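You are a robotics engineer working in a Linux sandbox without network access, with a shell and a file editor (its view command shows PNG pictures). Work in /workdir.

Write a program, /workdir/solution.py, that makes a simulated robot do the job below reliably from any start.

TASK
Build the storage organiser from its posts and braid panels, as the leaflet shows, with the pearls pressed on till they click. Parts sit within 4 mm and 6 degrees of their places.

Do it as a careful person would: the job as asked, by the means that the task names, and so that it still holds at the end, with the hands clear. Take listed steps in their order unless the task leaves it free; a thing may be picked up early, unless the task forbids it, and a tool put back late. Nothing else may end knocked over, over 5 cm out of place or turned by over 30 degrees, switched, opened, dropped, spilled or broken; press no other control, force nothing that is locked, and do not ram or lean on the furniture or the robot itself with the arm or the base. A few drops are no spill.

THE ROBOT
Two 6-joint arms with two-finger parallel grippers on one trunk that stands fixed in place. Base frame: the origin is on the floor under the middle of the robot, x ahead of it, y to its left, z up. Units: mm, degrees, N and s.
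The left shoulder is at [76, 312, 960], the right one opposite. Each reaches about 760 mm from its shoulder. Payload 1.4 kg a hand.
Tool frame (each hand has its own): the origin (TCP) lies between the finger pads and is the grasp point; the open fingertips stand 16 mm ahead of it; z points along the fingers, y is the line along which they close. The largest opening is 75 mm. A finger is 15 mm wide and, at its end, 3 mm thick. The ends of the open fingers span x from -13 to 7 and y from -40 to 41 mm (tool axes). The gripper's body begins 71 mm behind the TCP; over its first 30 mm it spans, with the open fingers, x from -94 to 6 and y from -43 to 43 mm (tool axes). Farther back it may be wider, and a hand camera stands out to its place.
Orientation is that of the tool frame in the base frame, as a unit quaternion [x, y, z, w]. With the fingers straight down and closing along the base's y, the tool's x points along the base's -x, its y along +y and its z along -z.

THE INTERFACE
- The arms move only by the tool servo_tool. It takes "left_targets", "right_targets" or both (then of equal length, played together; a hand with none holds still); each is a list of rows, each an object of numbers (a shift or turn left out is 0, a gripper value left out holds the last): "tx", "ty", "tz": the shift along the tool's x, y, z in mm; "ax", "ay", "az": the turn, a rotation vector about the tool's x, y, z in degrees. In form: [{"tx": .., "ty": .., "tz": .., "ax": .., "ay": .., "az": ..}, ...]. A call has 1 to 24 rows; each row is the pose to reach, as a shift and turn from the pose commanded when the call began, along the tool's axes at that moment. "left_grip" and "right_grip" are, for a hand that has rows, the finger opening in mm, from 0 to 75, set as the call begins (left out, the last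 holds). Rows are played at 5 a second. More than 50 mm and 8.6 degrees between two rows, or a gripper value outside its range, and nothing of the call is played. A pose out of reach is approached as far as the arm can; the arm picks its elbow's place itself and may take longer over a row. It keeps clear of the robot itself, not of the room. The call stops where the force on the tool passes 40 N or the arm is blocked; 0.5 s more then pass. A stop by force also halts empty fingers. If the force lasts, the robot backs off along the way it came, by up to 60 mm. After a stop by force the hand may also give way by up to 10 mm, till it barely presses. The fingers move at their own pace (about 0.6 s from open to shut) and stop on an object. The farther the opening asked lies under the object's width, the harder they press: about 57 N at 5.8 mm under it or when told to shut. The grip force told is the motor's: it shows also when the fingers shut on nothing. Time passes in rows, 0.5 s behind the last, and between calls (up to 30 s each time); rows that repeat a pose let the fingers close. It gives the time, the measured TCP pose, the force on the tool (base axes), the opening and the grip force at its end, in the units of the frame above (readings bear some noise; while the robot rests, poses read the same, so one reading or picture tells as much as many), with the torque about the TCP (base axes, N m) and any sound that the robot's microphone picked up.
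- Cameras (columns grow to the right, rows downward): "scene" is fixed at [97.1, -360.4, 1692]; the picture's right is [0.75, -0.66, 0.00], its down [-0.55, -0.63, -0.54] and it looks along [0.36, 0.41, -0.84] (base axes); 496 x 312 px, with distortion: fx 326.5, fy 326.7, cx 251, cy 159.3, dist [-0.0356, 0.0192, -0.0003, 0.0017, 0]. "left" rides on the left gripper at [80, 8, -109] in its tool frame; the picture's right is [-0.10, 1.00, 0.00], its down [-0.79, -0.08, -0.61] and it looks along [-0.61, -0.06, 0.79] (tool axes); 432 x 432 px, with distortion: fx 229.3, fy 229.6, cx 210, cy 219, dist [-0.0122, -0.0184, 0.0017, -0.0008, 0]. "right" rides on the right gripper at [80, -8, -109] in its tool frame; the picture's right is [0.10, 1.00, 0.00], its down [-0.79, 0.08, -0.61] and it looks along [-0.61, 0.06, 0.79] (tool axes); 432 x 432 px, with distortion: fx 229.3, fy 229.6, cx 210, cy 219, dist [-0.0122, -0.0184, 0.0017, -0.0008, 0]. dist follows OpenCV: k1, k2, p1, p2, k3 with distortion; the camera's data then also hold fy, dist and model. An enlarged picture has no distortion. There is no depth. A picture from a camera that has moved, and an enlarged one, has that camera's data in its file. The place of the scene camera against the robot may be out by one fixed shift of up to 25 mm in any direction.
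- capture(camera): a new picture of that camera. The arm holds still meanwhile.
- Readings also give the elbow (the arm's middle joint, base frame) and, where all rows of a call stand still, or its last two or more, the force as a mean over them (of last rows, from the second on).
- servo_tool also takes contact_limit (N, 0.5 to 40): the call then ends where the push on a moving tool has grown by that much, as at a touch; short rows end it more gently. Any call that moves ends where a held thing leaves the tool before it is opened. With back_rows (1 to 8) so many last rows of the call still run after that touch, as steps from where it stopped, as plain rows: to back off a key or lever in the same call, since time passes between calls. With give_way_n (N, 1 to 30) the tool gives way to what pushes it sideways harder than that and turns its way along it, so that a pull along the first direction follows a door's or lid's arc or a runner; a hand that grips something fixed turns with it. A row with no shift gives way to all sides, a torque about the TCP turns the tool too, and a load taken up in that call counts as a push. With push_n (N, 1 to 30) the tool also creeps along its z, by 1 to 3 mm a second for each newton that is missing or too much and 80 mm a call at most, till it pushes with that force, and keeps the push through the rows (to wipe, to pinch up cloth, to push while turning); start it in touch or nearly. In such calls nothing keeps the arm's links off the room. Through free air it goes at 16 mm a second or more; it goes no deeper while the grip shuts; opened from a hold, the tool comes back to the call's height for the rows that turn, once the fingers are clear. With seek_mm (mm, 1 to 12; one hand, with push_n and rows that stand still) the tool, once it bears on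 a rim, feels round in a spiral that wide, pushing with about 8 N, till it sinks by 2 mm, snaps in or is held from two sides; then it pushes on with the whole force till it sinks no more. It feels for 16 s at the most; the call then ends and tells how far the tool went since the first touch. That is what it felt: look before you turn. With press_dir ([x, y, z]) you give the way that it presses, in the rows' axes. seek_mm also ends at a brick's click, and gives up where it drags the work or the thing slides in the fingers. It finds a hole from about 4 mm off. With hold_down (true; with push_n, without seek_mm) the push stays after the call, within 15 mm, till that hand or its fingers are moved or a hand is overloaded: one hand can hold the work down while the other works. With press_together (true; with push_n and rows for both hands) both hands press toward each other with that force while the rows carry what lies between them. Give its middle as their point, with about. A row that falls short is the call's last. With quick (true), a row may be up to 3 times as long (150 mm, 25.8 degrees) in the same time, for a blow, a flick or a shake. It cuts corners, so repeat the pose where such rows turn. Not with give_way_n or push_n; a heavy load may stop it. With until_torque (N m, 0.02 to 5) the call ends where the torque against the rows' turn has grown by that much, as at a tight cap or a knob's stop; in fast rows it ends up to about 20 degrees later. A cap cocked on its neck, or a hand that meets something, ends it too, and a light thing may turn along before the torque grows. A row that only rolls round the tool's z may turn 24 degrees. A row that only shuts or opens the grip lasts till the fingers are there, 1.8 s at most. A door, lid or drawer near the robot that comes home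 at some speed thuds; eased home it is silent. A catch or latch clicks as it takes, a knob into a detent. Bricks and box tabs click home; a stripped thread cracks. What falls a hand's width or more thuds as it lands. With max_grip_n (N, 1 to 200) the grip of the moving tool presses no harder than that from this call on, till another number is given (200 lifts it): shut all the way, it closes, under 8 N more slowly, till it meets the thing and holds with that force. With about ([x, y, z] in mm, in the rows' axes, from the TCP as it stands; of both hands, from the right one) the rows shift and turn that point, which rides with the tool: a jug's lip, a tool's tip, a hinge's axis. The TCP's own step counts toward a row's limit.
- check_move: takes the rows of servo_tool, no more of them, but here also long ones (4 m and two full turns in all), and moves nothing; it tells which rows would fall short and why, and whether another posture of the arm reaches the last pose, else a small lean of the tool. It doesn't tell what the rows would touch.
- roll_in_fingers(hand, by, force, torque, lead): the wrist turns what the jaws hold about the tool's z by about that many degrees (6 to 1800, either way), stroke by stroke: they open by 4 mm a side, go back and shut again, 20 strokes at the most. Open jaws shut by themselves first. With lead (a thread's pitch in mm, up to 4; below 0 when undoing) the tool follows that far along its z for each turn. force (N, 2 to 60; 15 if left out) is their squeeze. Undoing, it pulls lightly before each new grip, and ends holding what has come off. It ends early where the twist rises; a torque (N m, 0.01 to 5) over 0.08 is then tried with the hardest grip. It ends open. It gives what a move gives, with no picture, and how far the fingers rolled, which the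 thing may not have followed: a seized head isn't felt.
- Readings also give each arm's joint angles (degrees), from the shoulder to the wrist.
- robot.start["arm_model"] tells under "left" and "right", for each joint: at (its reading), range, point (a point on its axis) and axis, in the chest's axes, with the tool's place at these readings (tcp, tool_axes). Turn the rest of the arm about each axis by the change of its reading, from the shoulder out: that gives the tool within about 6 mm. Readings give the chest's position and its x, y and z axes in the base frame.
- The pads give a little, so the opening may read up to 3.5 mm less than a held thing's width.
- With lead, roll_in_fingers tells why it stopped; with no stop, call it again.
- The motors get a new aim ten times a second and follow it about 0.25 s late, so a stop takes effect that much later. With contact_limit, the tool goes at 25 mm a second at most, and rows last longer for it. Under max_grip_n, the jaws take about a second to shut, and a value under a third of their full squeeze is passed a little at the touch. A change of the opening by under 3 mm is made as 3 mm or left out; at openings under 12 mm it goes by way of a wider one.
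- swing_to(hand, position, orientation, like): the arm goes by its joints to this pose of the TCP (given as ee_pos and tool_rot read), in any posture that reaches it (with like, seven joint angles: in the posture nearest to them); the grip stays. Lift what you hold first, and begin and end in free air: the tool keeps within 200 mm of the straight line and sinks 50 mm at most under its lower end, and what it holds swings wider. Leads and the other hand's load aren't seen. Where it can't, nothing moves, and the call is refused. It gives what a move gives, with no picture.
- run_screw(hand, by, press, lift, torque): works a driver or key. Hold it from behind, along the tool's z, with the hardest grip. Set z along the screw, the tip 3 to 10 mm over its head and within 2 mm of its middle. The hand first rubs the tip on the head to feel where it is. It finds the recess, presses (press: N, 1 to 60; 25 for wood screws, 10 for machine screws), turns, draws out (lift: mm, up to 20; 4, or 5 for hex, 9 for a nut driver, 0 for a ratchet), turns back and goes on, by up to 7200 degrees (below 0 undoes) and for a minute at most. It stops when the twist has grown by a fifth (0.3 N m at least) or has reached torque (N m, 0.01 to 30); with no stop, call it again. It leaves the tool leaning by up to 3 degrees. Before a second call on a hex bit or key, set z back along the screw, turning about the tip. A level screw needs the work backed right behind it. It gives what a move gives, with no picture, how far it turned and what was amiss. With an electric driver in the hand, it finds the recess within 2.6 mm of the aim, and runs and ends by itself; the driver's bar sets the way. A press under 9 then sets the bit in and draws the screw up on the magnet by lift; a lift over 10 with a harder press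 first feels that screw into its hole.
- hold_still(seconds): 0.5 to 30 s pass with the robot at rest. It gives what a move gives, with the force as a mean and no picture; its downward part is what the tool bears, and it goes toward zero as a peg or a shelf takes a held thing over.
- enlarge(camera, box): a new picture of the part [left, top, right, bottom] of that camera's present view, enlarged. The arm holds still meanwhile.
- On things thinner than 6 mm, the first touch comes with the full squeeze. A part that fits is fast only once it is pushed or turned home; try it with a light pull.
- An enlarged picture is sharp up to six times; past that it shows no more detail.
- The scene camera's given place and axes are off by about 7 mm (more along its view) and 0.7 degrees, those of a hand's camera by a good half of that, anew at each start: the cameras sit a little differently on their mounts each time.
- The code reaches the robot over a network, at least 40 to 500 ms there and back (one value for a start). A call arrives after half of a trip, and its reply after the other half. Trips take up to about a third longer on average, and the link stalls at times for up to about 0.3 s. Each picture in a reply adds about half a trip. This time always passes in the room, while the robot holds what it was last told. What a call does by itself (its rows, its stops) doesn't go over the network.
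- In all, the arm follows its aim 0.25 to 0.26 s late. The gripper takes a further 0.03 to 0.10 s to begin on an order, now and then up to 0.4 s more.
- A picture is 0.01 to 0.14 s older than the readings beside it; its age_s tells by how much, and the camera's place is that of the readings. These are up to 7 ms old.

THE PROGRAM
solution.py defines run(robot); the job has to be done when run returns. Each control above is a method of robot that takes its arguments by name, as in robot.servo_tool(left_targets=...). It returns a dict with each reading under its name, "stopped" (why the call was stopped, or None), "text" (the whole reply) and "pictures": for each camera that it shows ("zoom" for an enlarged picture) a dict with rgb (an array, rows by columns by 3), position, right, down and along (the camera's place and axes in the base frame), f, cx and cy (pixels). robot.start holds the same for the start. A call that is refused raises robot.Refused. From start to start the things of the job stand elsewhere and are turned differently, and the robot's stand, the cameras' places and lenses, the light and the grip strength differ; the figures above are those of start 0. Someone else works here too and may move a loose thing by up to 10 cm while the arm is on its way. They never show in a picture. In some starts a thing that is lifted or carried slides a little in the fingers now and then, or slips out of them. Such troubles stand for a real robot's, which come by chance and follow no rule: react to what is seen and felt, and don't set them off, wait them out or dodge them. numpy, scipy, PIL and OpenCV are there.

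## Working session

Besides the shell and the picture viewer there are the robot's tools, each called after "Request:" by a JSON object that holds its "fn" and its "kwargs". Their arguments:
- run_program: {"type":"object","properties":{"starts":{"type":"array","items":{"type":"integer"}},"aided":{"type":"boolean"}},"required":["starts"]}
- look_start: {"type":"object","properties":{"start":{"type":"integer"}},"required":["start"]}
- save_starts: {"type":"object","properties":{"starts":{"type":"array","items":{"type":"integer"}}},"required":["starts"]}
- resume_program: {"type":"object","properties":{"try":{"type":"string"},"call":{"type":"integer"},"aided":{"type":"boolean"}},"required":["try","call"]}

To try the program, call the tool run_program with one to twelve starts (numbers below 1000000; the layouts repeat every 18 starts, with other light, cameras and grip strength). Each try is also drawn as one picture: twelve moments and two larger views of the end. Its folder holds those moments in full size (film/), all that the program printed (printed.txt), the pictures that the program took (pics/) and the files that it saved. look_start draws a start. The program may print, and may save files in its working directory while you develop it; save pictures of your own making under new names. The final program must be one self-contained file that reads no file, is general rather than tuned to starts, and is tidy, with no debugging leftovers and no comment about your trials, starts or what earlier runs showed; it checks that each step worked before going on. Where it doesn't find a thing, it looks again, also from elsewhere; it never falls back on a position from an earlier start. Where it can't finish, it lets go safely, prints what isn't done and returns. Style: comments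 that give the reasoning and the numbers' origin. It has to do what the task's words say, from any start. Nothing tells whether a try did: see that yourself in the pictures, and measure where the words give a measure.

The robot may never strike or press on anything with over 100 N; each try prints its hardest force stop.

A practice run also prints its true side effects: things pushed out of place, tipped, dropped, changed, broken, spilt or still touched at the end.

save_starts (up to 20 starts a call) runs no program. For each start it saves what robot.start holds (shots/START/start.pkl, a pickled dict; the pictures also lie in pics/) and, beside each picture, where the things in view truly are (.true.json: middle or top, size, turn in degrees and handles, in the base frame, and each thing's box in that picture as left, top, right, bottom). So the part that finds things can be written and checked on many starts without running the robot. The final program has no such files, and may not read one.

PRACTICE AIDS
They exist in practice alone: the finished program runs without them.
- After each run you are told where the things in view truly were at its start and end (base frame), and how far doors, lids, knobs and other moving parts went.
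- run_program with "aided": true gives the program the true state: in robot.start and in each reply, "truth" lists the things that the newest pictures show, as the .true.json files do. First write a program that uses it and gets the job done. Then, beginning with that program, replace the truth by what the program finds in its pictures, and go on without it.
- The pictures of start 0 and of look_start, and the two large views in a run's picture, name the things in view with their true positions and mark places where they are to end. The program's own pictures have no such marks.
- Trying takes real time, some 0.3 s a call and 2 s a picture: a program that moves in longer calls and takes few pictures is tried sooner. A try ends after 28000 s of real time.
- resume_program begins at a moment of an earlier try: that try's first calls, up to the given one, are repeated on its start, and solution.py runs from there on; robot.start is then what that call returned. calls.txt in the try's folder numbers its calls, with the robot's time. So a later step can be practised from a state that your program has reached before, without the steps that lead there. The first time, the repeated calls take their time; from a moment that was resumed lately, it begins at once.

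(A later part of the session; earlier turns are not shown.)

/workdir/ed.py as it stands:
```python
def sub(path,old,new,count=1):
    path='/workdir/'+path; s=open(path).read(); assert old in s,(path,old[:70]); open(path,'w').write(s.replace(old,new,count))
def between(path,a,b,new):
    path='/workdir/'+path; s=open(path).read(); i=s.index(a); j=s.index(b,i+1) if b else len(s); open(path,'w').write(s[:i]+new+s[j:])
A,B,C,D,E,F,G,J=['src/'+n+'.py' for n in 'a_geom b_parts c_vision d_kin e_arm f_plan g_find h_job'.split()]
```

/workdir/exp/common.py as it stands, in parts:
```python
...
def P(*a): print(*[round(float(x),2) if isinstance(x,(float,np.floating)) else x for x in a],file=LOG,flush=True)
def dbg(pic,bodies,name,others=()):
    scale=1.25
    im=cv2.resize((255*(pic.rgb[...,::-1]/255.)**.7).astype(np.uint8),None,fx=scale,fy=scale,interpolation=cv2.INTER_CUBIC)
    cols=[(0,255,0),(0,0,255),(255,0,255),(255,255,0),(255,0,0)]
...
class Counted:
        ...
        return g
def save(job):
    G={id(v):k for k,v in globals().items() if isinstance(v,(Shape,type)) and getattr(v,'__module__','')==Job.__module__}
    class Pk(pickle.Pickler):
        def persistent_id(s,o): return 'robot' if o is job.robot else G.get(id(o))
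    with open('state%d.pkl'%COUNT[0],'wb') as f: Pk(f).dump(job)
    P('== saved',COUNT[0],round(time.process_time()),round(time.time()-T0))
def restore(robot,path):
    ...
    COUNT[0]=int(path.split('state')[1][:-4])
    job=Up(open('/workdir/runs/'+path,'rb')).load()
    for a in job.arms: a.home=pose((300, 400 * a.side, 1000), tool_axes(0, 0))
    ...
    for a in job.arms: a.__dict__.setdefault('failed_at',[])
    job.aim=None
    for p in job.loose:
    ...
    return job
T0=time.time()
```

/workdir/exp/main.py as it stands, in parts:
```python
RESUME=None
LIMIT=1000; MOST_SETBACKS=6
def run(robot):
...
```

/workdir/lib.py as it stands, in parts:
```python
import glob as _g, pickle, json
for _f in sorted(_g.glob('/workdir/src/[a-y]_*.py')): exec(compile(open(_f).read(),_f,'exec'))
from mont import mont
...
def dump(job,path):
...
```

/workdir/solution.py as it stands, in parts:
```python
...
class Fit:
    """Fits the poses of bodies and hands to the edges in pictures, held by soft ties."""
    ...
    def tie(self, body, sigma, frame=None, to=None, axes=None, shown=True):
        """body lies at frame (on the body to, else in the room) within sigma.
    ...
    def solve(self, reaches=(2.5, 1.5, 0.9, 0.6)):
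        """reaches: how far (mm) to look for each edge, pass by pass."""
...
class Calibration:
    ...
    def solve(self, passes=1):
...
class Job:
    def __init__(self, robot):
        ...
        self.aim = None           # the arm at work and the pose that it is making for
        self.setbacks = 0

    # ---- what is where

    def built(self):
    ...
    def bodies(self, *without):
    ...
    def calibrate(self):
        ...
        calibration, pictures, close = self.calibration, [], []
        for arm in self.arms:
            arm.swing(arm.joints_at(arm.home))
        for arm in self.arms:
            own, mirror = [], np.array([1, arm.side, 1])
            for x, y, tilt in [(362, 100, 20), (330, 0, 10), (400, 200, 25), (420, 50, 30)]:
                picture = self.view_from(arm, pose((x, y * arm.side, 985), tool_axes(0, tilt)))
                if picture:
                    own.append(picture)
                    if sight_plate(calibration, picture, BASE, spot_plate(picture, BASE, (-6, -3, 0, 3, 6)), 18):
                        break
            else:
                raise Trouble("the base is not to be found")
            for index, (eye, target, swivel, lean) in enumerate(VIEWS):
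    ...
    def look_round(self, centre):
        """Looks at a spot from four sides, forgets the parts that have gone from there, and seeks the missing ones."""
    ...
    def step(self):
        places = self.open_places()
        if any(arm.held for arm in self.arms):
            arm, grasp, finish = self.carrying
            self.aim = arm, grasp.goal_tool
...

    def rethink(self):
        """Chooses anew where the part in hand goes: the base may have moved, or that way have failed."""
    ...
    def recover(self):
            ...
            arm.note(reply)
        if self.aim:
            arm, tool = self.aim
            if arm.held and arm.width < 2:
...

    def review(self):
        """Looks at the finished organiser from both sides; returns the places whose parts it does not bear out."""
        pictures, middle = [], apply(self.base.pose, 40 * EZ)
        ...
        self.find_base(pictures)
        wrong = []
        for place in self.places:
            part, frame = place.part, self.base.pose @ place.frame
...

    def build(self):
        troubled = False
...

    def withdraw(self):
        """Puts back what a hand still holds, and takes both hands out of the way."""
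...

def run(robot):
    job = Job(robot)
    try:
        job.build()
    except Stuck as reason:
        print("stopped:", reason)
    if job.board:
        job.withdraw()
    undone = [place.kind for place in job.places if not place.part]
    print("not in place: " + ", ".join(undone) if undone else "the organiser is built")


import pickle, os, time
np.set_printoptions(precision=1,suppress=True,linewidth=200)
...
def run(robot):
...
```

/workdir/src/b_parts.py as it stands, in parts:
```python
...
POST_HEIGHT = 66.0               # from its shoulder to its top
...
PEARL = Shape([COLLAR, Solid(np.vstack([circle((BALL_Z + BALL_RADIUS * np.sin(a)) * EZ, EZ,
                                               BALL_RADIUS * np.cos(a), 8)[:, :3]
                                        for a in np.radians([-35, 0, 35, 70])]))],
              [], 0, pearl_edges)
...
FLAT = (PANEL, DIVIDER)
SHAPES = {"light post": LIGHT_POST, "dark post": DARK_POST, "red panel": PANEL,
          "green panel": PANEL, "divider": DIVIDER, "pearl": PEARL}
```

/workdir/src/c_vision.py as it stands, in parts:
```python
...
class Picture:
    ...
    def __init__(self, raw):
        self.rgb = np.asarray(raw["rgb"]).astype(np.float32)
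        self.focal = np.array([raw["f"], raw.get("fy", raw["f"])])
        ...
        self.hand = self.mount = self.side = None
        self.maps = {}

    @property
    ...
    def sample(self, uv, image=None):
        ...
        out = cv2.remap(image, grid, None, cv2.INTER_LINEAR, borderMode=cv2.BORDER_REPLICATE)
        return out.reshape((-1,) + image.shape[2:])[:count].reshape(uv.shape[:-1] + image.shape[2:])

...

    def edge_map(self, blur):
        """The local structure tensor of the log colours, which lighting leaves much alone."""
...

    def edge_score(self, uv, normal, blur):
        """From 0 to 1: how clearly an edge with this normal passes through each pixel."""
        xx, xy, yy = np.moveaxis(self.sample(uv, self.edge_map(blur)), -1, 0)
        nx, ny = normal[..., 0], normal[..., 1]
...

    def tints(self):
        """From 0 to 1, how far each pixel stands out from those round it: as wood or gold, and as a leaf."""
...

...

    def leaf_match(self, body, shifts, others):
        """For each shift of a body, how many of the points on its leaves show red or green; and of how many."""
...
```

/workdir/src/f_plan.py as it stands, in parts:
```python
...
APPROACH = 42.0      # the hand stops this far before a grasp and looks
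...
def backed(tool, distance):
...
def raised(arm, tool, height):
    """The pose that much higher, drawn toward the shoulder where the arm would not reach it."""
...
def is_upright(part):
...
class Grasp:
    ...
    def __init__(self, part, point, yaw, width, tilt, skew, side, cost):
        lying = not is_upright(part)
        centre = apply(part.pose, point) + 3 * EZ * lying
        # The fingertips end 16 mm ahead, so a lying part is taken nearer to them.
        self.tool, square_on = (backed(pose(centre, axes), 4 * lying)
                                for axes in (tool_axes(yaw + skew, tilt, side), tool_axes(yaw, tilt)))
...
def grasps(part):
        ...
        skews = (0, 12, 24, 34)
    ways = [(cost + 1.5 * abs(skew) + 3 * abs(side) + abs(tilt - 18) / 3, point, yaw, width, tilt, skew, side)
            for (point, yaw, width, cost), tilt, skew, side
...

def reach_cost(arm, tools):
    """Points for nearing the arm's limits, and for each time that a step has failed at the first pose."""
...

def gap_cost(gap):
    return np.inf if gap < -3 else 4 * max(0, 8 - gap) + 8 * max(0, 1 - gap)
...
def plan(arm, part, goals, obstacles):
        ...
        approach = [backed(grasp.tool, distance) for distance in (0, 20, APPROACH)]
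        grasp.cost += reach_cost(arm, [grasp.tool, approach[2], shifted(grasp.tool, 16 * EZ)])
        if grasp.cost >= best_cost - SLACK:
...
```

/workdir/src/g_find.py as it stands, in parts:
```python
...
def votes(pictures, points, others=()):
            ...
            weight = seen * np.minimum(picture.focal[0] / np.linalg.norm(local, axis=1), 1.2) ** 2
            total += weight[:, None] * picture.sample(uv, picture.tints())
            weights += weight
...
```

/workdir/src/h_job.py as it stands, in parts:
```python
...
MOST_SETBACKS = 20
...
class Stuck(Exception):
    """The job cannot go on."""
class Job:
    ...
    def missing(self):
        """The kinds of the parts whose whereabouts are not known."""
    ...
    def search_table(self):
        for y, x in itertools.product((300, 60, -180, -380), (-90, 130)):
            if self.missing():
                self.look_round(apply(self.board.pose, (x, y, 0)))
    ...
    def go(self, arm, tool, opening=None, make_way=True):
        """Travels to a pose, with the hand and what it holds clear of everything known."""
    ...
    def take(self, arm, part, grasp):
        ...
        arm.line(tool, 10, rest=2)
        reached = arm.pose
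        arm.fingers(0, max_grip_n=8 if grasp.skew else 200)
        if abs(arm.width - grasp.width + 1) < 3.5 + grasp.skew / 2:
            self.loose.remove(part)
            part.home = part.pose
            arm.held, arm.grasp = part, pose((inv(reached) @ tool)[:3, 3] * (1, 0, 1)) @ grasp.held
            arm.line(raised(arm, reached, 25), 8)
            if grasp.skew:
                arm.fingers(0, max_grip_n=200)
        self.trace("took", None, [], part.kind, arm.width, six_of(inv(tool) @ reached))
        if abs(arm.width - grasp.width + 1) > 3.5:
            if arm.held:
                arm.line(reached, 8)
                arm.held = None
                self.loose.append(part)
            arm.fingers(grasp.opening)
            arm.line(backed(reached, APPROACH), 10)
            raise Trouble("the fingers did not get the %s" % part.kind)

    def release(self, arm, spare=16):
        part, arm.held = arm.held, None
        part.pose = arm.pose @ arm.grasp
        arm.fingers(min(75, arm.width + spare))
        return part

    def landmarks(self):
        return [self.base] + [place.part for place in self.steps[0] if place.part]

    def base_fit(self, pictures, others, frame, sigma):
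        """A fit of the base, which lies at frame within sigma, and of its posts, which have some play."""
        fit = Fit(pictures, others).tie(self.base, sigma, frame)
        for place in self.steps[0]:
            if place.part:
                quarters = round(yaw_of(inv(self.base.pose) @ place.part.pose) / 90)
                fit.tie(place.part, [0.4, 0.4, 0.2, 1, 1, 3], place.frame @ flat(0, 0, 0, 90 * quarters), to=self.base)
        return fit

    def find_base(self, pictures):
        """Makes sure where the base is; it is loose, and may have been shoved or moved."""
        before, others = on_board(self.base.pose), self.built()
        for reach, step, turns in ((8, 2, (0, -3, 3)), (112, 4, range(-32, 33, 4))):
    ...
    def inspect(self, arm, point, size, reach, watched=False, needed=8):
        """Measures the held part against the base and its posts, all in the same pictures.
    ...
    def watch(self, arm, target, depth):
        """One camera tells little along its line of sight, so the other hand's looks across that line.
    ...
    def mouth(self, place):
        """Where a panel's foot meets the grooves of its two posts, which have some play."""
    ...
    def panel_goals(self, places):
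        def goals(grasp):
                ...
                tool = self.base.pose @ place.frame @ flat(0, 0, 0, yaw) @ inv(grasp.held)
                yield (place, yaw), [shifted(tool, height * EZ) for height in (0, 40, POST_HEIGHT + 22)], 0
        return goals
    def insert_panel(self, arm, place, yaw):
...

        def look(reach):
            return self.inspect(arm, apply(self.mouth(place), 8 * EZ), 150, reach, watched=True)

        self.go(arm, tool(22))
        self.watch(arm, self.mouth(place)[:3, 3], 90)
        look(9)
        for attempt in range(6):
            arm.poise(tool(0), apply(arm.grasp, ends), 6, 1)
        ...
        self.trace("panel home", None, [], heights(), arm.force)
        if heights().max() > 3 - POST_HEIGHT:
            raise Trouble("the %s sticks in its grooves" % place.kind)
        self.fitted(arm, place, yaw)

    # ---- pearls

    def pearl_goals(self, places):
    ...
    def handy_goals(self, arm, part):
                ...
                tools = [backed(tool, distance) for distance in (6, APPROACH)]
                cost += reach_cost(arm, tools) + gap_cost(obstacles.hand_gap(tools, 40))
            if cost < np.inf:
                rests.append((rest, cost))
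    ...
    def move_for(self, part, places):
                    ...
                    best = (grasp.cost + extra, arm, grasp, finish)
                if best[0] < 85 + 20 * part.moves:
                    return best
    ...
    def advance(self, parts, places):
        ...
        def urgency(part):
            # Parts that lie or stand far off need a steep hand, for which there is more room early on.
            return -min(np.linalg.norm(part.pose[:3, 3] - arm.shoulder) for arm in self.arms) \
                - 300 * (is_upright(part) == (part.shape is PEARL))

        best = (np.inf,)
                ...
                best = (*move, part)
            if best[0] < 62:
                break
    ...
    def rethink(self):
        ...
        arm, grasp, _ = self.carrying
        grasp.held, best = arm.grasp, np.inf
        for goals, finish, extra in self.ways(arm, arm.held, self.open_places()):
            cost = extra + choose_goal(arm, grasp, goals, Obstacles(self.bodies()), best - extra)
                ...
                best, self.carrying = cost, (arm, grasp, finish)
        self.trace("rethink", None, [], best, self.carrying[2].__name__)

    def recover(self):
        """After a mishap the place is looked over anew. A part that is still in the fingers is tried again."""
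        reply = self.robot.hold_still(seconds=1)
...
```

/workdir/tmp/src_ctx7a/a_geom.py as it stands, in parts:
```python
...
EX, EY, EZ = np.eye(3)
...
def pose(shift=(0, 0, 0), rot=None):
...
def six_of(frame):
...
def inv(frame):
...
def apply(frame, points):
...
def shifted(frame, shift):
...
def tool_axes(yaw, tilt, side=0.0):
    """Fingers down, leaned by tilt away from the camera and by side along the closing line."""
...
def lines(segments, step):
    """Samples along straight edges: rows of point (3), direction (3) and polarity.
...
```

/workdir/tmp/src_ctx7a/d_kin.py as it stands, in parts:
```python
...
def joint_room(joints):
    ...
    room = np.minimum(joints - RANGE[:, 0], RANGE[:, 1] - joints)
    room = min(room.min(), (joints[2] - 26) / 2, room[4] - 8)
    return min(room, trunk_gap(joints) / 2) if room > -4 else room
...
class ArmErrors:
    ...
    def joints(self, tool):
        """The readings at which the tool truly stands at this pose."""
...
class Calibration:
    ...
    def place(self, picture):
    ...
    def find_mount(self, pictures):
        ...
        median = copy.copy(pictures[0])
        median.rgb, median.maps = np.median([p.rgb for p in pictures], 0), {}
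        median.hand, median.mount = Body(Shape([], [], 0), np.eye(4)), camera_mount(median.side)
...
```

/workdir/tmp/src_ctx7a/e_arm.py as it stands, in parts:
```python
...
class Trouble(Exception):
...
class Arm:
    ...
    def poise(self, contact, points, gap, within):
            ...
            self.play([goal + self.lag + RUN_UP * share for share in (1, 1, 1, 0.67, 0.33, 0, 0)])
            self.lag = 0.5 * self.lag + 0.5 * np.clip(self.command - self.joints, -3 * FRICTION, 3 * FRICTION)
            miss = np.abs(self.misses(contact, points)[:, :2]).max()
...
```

```bash
cd /workdir; cp -r src tmp/src_ctx8a; cat > tmp/e1.py <<'E'
from ed import *
# memory
sub(C,'self.rgb = np.asarray(raw["rgb"]).astype(np.float32)','self.rgb = np.array(raw["rgb"], np.uint8)')
sub(C,'        self.maps = {}\n','')
sub(C,'''        return out.reshape((-1,) + image.shape[2:])[:count].reshape(uv.shape[:-1] + image.shape[2:])''',
'''        return out.reshape(-1, image.shape[2])[:count].reshape(uv.shape[:-1] + image.shape[2:]).astype(np.float32)''')
between(C,'    def edge_map(self, blur):','    def edge_score(','''    @functools.lru_cache(30)
    def edge_map(self, blur):
        """The local structure tensor of the log colours, which lighting leaves much alone."""
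        log = cv2.GaussianBlur(np.log(np.float32(self.rgb) + 30), (0, 0), max(0.7, 0.5 * blur))
        gx, gy = (cv2.Sobel(log, cv2.CV_32F, *d, scale=max(1, blur ** 0.5) / 8) for d in ((1, 0), (0, 1)))
        tensor = np.dstack([(gx * gx).sum(2), (gx * gy).sum(2), (gy * gy).sum(2)])
        return cv2.GaussianBlur(tensor, (0, 0), 0.7 * blur)

''')
sub(C,'self.sample(uv, self.edge_map(blur))','self.sample(uv, self.edge_map(round(max(blur, 0.5) * 2) / 2))')
between(C,'    def tints(self):','    def leaf_match(','''    @functools.cached_property
    def tints(self):
        """From 0 to 255, how far each pixel stands out from those round it: as wood or gold, and as a leaf."""
        red, green, blue = np.moveaxis(np.log(cv2.GaussianBlur(np.float32(self.rgb), (0, 0), 1) + 10), -1, 0)

        def peaks(cue, angle):
            size = int(self.focal[0] * np.radians(angle))
            return cv2.morphologyEx(cue, cv2.MORPH_TOPHAT, np.ones((size, size), np.uint8))
        warm = peaks(np.minimum(red - blue, 2 * (green - blue)), 12)
        leaf = np.maximum(peaks(red - green - np.maximum(green - blue, 0), 4), 1.5 * peaks(green - red, 4) - 0.15)
        return np.uint8(255 * np.sqrt(np.clip(np.dstack([warm, leaf]) - 0.15, 0, 0.7) / 0.7))

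''')
sub(G,'picture.sample(uv, picture.tints())','picture.sample(uv, picture.tints) / 255')
sub(D,'median.rgb, median.maps = np.median([p.rgb for p in pictures], 0), {}','median.rgb = np.float32(np.median([p.rgb for p in pictures], 0))')
# limits
sub(D,'''    room = min(room.min(), (joints[2] - 26) / 2, room[4] - 8)''','''    room = min(room.min(), 3 * room.min(), (joints[2] - 26) / 2, room[4] - 8)''')
sub(E,'np.clip(self.command - self.joints, -3 * FRICTION, 3 * FRICTION)','np.clip(self.command - self.joints, -1.5, 1.5)')
# lying parts
sub(F,'''        centre = apply(part.pose, point) + 3 * EZ * lying
        # The fingertips end 16 mm ahead, so a lying part is taken nearer to them.
''','''        # A lying part is taken 12 mm from the fingertips, which stay 3 mm over the ground: 8 under its axis.
        depth = 12 * np.cos(np.radians(tilt)) + 8 * np.sin(np.radians(abs(tilt)))
        centre = apply(part.pose, point) + (depth - 8) * EZ * lying
''')
between(F,'def reach_cost(','def gap_cost(','''def reach_cost(arm, tools, least=0.5):
    """Points for nearing the arm's limits, and for each time that a step has failed at the first pose."""
    room = np.inf
    for tool in tools:
        room = min(room, arm.room(tool))
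        if room < least:
            return np.inf
    failures = sum(np.abs(six_of(inv(failed) @ tools[0])).max() < 16 for failed in arm.failed_at)
    return 2 * max(0, 9 - room) + 5 * max(0, least + 3 - room) + 35 * failures


''')
sub(F,'''            cost += reach_cost(arm, tools)
''','''            # Seen from close by, a place may turn out to lie some millimetres farther off.
            cost += reach_cost(arm, tools, least=2.5)
''')
sub(F,'shifted(grasp.tool, 16 * EZ)])','shifted(grasp.tool, 20 * EZ)])')
sub(F,'1.5 * abs(skew) + 3 * abs(side)','1.5 * abs(skew) + 4 * abs(side)')
# take
between(J,'        reached = arm.pose\n        arm.fingers(0, max','    def release(','''        reached = arm.pose
        arm.fingers(0, max_grip_n=8 if grasp.skew else 200)
        # The pads give by about 1 mm; fingers that come in askew bear on their edges at first.
        if -3.5 < arm.width - grasp.width + 1 < 3.5 + 0.8 * grasp.skew:
            self.loose.remove(part)
            part.home = part.pose
            arm.held, arm.grasp = part, pose((inv(reached) @ tool)[:3, 3] * (1, 0, 1)) @ grasp.held
            if grasp.skew and part.stand:
                self.ease_out(arm, reached)
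            if grasp.skew and (part.stand or arm.width < grasp.width + 2):
                arm.fingers(0, max_grip_n=200)
            arm.line(raised(arm, reached, 25), 8)
            if grasp.skew and not part.stand:
                arm.fingers(0, max_grip_n=200)
        self.trace("took", None, [], part.kind, arm.width, six_of(inv(tool) @ reached))
        if arm.held and arm.width < 2:
            raise Trouble("the %s slipped from the fingers" % part.kind)
        if abs(arm.width - grasp.width + 1) > 3.5:
            if arm.held:
                arm.line(reached, 8)
                arm.held = None
                self.loose.append(part)
            arm.fingers(grasp.opening)
            arm.line(backed(reached, APPROACH), 10)
            raise Trouble("the fingers did not get the %s" % part.kind)
        part.stand = None

    def ease_out(self, arm, start):
        """A part that is held askew swings round as it leaves its stand, and for that moment it is loose.

        So the hand creeps past that height: the part then sinks no farther than onto the stand's top.
        """
        heights = np.r_[4, 8, np.arange(10.5, 21, 0.6)]
        try:
            arm.follow([arm.joints_at(shifted(start, height * EZ)) for height in heights], rest=3)
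        except Trouble:
            pass      # the swing may end the call; the width of the grip tells how things stand
        self.trace("eased", None, [], arm.width, six_of(inv(start) @ arm.pose), arm.reply["stopped"])

''')
sub(J,'''        part, arm.held = arm.held, None
        part.pose = arm.pose @ arm.grasp
''','''        # Rows are relative, so their small errors add up; the next journey begins with a swing.
        part, arm.held, arm.in_step = arm.held, None, False
        part.pose = arm.pose @ arm.grasp
''')
sub(J,'''            if grasp.skew and (part.stand or arm.width < grasp.width + 2):
                arm.fingers(0, max_grip_n=200)
''','''                arm.fingers(0, max_grip_n=200)
''')
# panels
sub(J,'for height in (0, 40, POST_HEIGHT + 22)], 0','for height in (0, 40, POST_HEIGHT + 22)], 40 * places.index(place)')
sub(J,'''        def look(reach):
            return self.inspect(arm, apply(self.mouth(place), 8 * EZ), 150, reach, watched=True)

        self.go(arm, tool(22))
        self.watch(arm, self.mouth(place)[:3, 3], 90)
        look(9)
''','''        def look(reach, height=8, size=150):
            self.inspect(arm, apply(self.mouth(place), height * EZ), size, reach, watched=True)

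        # It is first looked at well over the posts, in case it has slid down in the fingers.
        self.go(arm, raised(arm, tool(22), 13))
        self.watch(arm, self.mouth(place)[:3, 3], 100)
        look(9, 30, 190)
''')
sub(J,'''        if heights().max() > 3 - POST_HEIGHT:
            raise Trouble("the %s sticks in its grooves" % place.kind)
''','''        if heights().max() > 3 - POST_HEIGHT:
            look(9, -25, 190)
            arm.line(tool(-POST_HEIGHT - 3), 7, rest=2)
        if heights().max() > 8 - POST_HEIGHT:
            raise Trouble("the %s sticks in its grooves" % place.kind)
''')
sub(J,'''                if best[0] < 85 + 20 * part.moves:''','''                if best[0] < (15 if part.shape in FLAT else 85) + 20 * part.moves:''')
sub(J,'''            # Parts that lie or stand far off need a steep hand, for which there is more room early on.
            return -min(np.linalg.norm(part.pose[:3, 3] - arm.shoulder) for arm in self.arms) \\
                - 300 * (is_upright(part) == (part.shape is PEARL))
''','''            distance = min(np.linalg.norm(part.pose[:3, 3] - arm.shoulder) for arm in self.arms)
            # The panels' first place is the farthest, and gets the handiest. Other parts that lie or
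            # stand far off need a steep hand, for which there is more room early on.
            return distance if part.shape in FLAT else -distance - 300 * (is_upright(part) == (part.shape is PEARL))
''')
sub(J,'if best[0] < 62:','if best[0] < (15 if part.shape in FLAT else 62):')
sub(J,'''        for y, x in itertools.product((300, 60, -180, -380), (-90, 130)):
''','''        """Panels are sought from the side of their stands, the other parts from the other side."""
        way = -1 if SHAPES[self.missing()[0]] in FLAT else 1
        for y, x in itertools.product((330, 110, -130, -330)[::way], (-90, 130)):
''')
sub(J,'''        grasp.held, best = arm.grasp, np.inf
''','''        grasp.held, best = arm.grasp, np.inf
''')
sub(J,'''        self.trace("rethink", None, [], best, self.carrying[2].__name__)
''','''        self.trace("rethink", None, [], best, self.carrying[2].__name__)
        if best == np.inf:
            raise Stuck("the %s cannot be brought to its place" % arm.held.kind)
''')
E
python3 tmp/e1.py; sed -i 's/pic.rgb\[...,::-1\]\/255\./pic.rgb[...,::-1]\/255./' exp/common.py; grep -n "h1\b\|h2\b\|log\b\|miss\b" src/h_job.py | head -30; for f in 7:484 9:445; do s=${f%:*}; c=${f#*:}; W=170 tmp/lg.sh 028 $s $((c-12)) $((c+3)); done
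```

```text
430:            log = [where()]
433:            log += [where(), arm.force[2]]
436:                log += [where()]
440:            log += ["side", where()]
442:            log += ["down", where(), arm.force[2]]
447:                log += ["up", where()]
451:                log += ["home", where(), arm.force[2]]
452:            self.trace("post", None, [], apply(inv(arm.grasp), WRIST)[:2] * signs, *log)
517:            miss = arm.misses(tool(0), apply(arm.grasp, ends))
519:            h1 = heights()
522:                h2 = heights()
524:                self.trace("panel", None, [], miss[:, :2].ravel(), h1, h2, heights())
527:            self.trace("panel failed", None, [], miss[:, :2].ravel(), h1)
 475 inspect 0.86 900 0.74 184 [-0.2 0.3 -0.1 -0. -0. 0.2] [0.3 -0.8 1. -1.9 -0.3 0.1]
 480 inspect 0.85 851 0.75 155 [-0.1 -0. 0. -0. 0. -0. ] [0.1 0.2 1.8 0.1 0. 0. ]
 480 panel [-0.5 -0.4 -0.4 -0.4] [-3.5 -3.3] [-9.1 -9.1] [-7.6 -7.3]
 481 panel home [-62.1 -62.2] [-1.4 -3. 20.1]
 481 TROUBLE the red panel sticks in its grooves
 ! 484 servo_tool ['heard: thud', 'stopped in row 11 (right hand): the held thing left the tool; the commanded pose is now the measured one']
 484 TROUBLE the right arm did not get there: stopped in row 11 (right hand): the held thing left the tool; the commanded pose is now the measured one
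 485 rethink 35 insert_panel
 435 PLAN green panel [396. -387. 779.] 1 right insert_panel cost 0 tilt 18 skew 0 [0. -100.]
 440 refind 0.86 185 [-2.2 -1.4 -0.6 -0. 1.3 -0.2]
 443 took green panel 5.5 [0.4 -0.9 1. 0.2 -0.1 -0.2]
 ! 445 servo_tool ['heard: thud', 'stopped in row 15 (right hand): the held thing left the tool; the commanded pose is now the measured one']
 445 TROUBLE the right arm did not get there: stopped in row 15 (right hand): the held thing left the tool; the commanded pose is now the measured one
 446 LOST green panel [378.7 -153.2 919.4]
```

```bash
cd /workdir; cat > tmp/e2.py <<'E'
from ed import *
import re
s=open('/workdir/'+J).read().split('\n')
s=[l+'  #D' if re.match(r'\s+(log (=|\+=)|h1 =|h2 =|miss = arm.misses\(tool\(0\))',l) else l for l in s]
open('/workdir/'+J,'w').write('\n'.join(s))
s=open('/workdir/'+G).read().split('\n')
s=[l+'  #D' if 'DEBUG' in l else l for l in s]
open('/workdir/'+G,'w').write('\n'.join(s))
between(J,'        if self.aim:\n            arm, tool = self.aim','        if any(arm.held for arm in self.arms):\n            self.rethink()','''        for arm in self.arms:
            if arm.held and arm.width < 2:
                self.trace("LOST", None, [], arm.held.kind, arm.pose[:3, 3])
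                arm.held, self.aim, self.doubt = None, None, arm.pose[:3, 3]
        if self.aim:
            arm, tool = self.aim
            arm.failed_at.append(tool)
            self.aim, self.doubt = None, tool[:3, 3]
        if self.doubt is not None:
            spot, self.doubt = self.doubt, None
            self.look_round(spot)
''')
sub(J,'''        self.setbacks = 0

''','''        self.doubt = None         # a spot that has to be looked over
        self.setbacks = 0

''')
between(J,'        wrong = []\n','    def build(','''        doubtful = []
        for place in self.places:
            part, before = place.part, place.part.pose
            fit = Fit(pictures, self.bodies(part)).tie(part, [1, 1, 2, 1, 1, 2]).solve((3, 2, 1.2))
            self.trace("review", None, [], part.kind, "%.2f %d" % fit.support[part], part.pose[:3, 3] - apply(self.base.pose, place.frame[:3, 3]))
            if fit.support[part][0] < 0.35 or np.linalg.norm(part.pose[:3, 3] - before[:3, 3]) > 4:
                doubtful.append(part.kind)
        self.trace("review", pictures, self.built())
        return doubtful

''')
sub(J,'returns the places whose parts it does not bear out.','returns the parts that it cannot confirm.')
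between(J,'def run(robot):',None,'''def run(robot):
    job, doubtful = Job(robot), []
    try:
        doubtful = job.build()
    except Stuck as reason:
        print("stopped:", reason)
    if job.board:
        job.withdraw()
    undone = [place.kind for place in job.places if not place.part]
    print("not in place: " + ", ".join(undone) if undone else "all parts are fitted")
    if doubtful:
        print("the last look could not confirm: " + ", ".join(doubtful))
''')
E
python3 tmp/e2.py
cat > build.py <<'E'
import sys,glob,re
out=''.join(open(f).read() for f in sorted(glob.glob('/workdir/src/[a-y]_*.py')))
if len(sys.argv)==1:
    out='\n'.join(l for l in out.split('\n') if not l.endswith('#D') and not l.strip().startswith('self.trace('))
    out=re.sub(r'\n{4,}','\n\n\n',out).rstrip()+'\n'
    assert 'trace' not in out and 'DEBUG' not in out
for f in sys.argv[1:]: out+='\n\n'+open(f).read()
open('/workdir/solution.py','w').write(out); compile(out,'s','exec'); print(len(out.splitlines()),'lines')
E
python3 build.py; python3 -m pyflakes solution.py 2>&1 | head; sed -i "s/    job.aim=None/    job.aim=job.doubt=None/" exp/common.py; cat tmp/v5.py | head -30; (timeout 400 /usr/bin/time -v python3 tmp/v5.py 3 7 2>&1 | grep -vE "^\s+(Av|Pa|Sw|Fi|So|Si|Ex|Vo|In|Ma.or|Mi|Pe|Sy|Co)" | cut -c1-200 | tail -14)
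```

```text
2296 lines
python3.13: No module named pyflakes
from lib import *
import sys,time
cv2.setNumThreads(1)
for s in map(int,sys.argv[1:]):
    job,W,Z=surveyed(s); b=job.base.pose; t0=time.time()
    board=outline(W,BOARD,[b@flat(0,0,-16,y) for y in (0,-3,3)],grid(100,10))
    leaf=outline(W,LEAFLET,[b@flat(230,0,-19,y)@pose(rot=turn((0,30,0))) for y in range(-18,19,6)],grid(70,10,second_reach=220))
    print(s,six_of(inv(b)@board.pose).round(1),six_of(inv(b)@leaf.pose).round(1),round(time.time()-t0)); board.pose[2,3]=BOARD_Z
    plates=[board,job.base]+job.fixtures; known=plates[1:]+[leaf]; DEBUG2.clear()
    parts,stands=detect(W+Z,[p.kind for p in job.places],apply(b,grid(280,4,second_reach=470)),plates,known)
    T=truth(s); off=b[:3,3]-[t['centre'] for t in T if 'base' in t['name']][0]; off[2]=0
    out=[]
    for p in parts:
        c=apply(p.pose,p.shape.centre)-off; t=min(T,key=lambda t:np.linalg.norm(t['centre']-c)); e=c-t['centre']
        ok=np.linalg.norm(e)<25
        if not ok and p.kind=='pearl': out.append('pearl?%s'%c.round().astype(int).tolist()); continue
        bad=not ok or np.abs(e).max()>3.5 or (t['tilt']>45)!=(lean_of(p.pose)>45) or ('corner' in t['name'])!=(p.kind=='light post')
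        out.append('%s%.1f'%(p.kind[0],p.shade)+(' BAD%s'%e.round().tolist() if bad else '')+(' yaw %d/%d'%(t['yaw'],np.degrees(np.arctan2(p.pose[1,2],p.pose[0,2]))) if t['tilt']>45 else ''))
    print('  ',len(parts),len(stands),'time',round(time.time()-t0),'tries',len(DEBUG2),out)
    print('   low',sorted(max(d[4])[0] for d in DEBUG2 if d[3])[:4],'fails',sorted([max(d[4]) for d in DEBUG2 if not d[3] and d[4]])[::-1][:4])
    job.loose=parts; job.fixtures+=[board,leaf]+stands; job.board=board; dump(job,'021_start%d/job2.pkl'%s)
timeout: failed to run command ‘/usr/bin/time’: No such file or directory
```

```bash
cd /workdir; sed -i 's/; dump(job,.*$/; import resource; print("   MB",resource.getrusage(0).ru_maxrss>>10)/' tmp/v5.py; (timeout 400 python3 tmp/v5.py 3 7 2>&1 | cut -c1-250 | tail -14) ; free -m
```

```text
3 [-47.1   1.  -16.8  -0.1   0.1  -0.1] [198.3  23.9 -18.4  -1.9  29.9   4.1] 3
   17 7 time 21 tries 21 ['p0.0 yaw 151/61', 'l0.2', 'l0.3', 'l0.3', 'pearl?[405, 231, 760]', 'p0.0 yaw -101/169', 'l0.3', 'd0.0', 'd-0.2', 'r1.5', 'd-0.2', 'g-1.2', 'r1.4', 'r1.1', 'g-1.3', 'r1.6', 'pearl?[656, 401, 761]']
   low [0.55, 0.58, 0.59, 0.59] fails [(0.45, 'pearl', 1), (0.41, 'pearl', 1), (0.29, 'pearl', 1)]
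   MB 214
7 [-42.4   0.9 -17.9  -0.1   0.3   0. ] [236.8   8.1 -17.8  -0.2  30.   -1.2] 3
   17 7 time 19 tries 33 ['pearl?[359, 224, 760]', 'p0.0 yaw -7/-98', 'l0.2', 'l0.2', 'l0.3', 'p0.0 yaw -117/152', 'pearl?[426, 107, 760]', 'r1.1', 'd-0.2', 'd0.0', 'g-0.7', 'r0.7', 'g-0.7', 'l0.1 yaw 111/20', 'd-0.2', 'r1.1', 'r0.7']
   low [0.51, 0.52, 0.52, 0.53] fails [(0.36, 'green', 0), (0.35, 'green', 0), (0.32, 'green', 0), (0.32, 'dark ', 1)]
   MB 248
               total        used        free      shared  buff/cache   available
Mem:            3984         304        3607          13         299        3679
Swap:              0           0           0
```

```bash
cd /workdir; cat > exp/h1.py <<'E'
def run(robot):
    job=Job(Counted(robot)); L,R=job.arms
    for a in job.arms: a.swing(a.joints_at(a.home))
    c=np.sqrt(.5)
    Pn=pose((400,0,950),np.array([[0,-c,c],[1,0,0],[0,c,c]]).T)@pose((0,0,-31))
    A=pose(apply(Pn,(15.5,-25,31)),tool_axes(0,0,45))
    R.swing(R.joints_at(backed(A,60))); R.line(A,10,rest=2); R.fingers(62)
    B=pose(apply(Pn,(0,22,48)),tool_axes(0,0,-45))
    L.swing(L.joints_at(backed(B,110))); L.fingers(28)
    P('A',R.pose[:3,3],R.joints,'B',L.joints_at(B))
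    for dy in (0,-15,-30,-47):
        rows=[L.row(L.command,L.joints_at(shifted(backed(B,d),dy*EX))) for d in (80,60,45,30,20,10,0,-10,-20,-30)]
        r=robot.check_move(left_targets=[dict(zip(("tx","ty","tz","ax","ay","az"),row.tolist())) for row in rows])
        P(dy,r['text'][:700])
    try:
        for d in (60,40,20,0):
            L.line(backed(B,d),10,rest=2); P(d,L.pose[:3,3],L.force)
    except Trouble as e: P(e,L.reply['text'][:900])
    dbg(L.look(),[],'l'); dbg(R.look(),[],'r')
E
python3 build.py exp/common.py exp/h1.py
```

```text
2402 lines
```

Request:
{"fn": "run_program", "kwargs": {"starts": [0]}}

```text
start 0: the program ran to its end; ended at 20 s after 17 calls; force stops 0; side effects: none; picture: runs/029_start0/film.png
truly, at the start (base frame, mm): organiser base middle [500.0, 0.0, 757.0], turned -90.0 degrees; corner post middle [550.0, 411.0, 792.0], turned 36.0 degrees; corner post middle [649.0, 318.0, 783.0], turned -102.0 degrees; dark post middle [426.0, 285.0, 788.0], turned -13.0 degrees; dark post middle [504.0, 392.0, 788.0], turned -25.0 degrees; corner post middle [331.0, 265.0, 792.0], turned 146.0 degrees; corner post middle [611.0, 387.0, 792.0], turned 40.0 degrees; braid panel middle [580.0, -210.0, 780.0], turned -90.0 degrees; braid panel middle [515.0, -335.0, 780.0], turned -90.0 degrees; braid panel middle [450.0, -210.0, 780.0], turned -90.0 degrees; braid panel middle [385.0, -335.0, 780.0], turned -90.0 degrees; braid panel middle [450.0, -335.0, 780.0], turned -90.0 degrees; braid panel middle [515.0, -210.0, 780.0], turned -90.0 degrees; handle divider middle [580.0, -335.0, 803.0], turned -90.0 degrees; pearl finial middle [441.0, 429.0, 761.0], turned 15.0 degrees; pearl finial middle [501.0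, 348.0, 761.0], turned 123.0 degrees
truly, at the end (base frame, mm): organiser base middle [500.0, 0.0, 757.0], turned -90.0 degrees; corner post middle [550.0, 411.0, 792.0], turned 36.0 degrees; corner post middle [649.0, 318.0, 783.0], turned -102.0 degrees; dark post middle [426.0, 285.0, 788.0], turned -13.0 degrees; dark post middle [504.0, 392.0, 788.0], turned -25.0 degrees; corner post middle [331.0, 265.0, 792.0], turned 146.0 degrees; corner post middle [611.0, 387.0, 792.0], turned 40.0 degrees; braid panel middle [580.0, -210.0, 780.0], turned -90.0 degrees; braid panel middle [515.0, -335.0, 780.0], turned -90.0 degrees; braid panel middle [450.0, -210.0, 780.0], turned -90.0 degrees; braid panel middle [385.0, -335.0, 780.0], turned -90.0 degrees; braid panel middle [450.0, -335.0, 780.0], turned -90.0 degrees; braid panel middle [515.0, -210.0, 780.0], turned -90.0 degrees; handle divider middle [580.0, -335.0, 803.0], turned -90.0 degrees; pearl finial middle [441.0, 429.0, 761.0], turned 15.0 degrees; pearl finial middle [501.0, 348.0, 761.0], turned 123.0 degrees
```

```bash
cd /workdir; cat runs/029_start0/log.txt | cut -c1-900; python3 mont.py 2 0.8 runs/029_start0/l.jpg runs/029_start0/r.jpg
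```

```text
A [374.4 -11.  960.8] [25.4 23.1 93.7 40.1 49.9 33.7] B [22.8 32.9 78.3 47.6 49.3 30.7]
0 every row is in reach
-15 every row is in reach
-30 every row is in reach
-47 every row is in reach
60 [ 421.4   54.1 1002.3] [-4.4  1.2 -0.8]
40 [420.8  39.6 989.3] [0.5 0.9 2.4]
20 [420.8  25.7 975. ] [-1.   0.1  2.2]
0 [420.5  11.6 961.3] [0.6 1.2 1.3]
```

View /workdir/tmp/m.png

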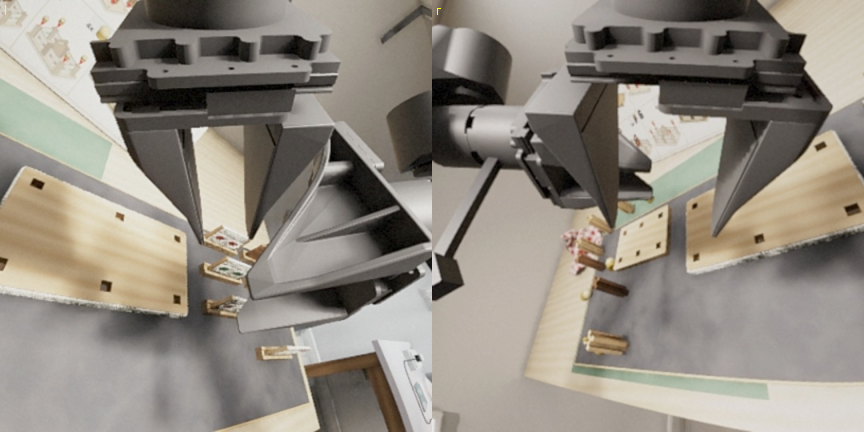

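```bash
cd /workdir
python3 - <<'E'
from ed import *
sub('exp/common.py','def save(job):','def save(job,extra=None):')
sub('exp/common.py','''    with open('state%d.pkl'%COUNT[0],'wb') as f: Pk(f).dump(job)
''','''    if extra:
        with open('find%d.pkl'%COUNT[0],'wb') as f: return Pk(f).dump((job,*extra))
    with open('state%d.pkl'%COUNT[0],'wb') as f: Pk(f).dump(job)
''')
sub('exp/common.py','T0=time.time()','''_find=Job.find
def _saving(self,pictures,area,*a):
    if self.missing() and len(pictures)<20: save(self,(pictures,area))
    return _find(self,pictures,area,*a)
Job.find=_saving
cv2.setNumThreads(1)
T0=time.time()''')
sub('exp/main.py','LIMIT=1000; MOST_SETBACKS=6','LIMIT=950; MOST_SETBACKS=6')
E
python3 build.py exp/common.py exp/main.py
```

```text
2407 lines
```

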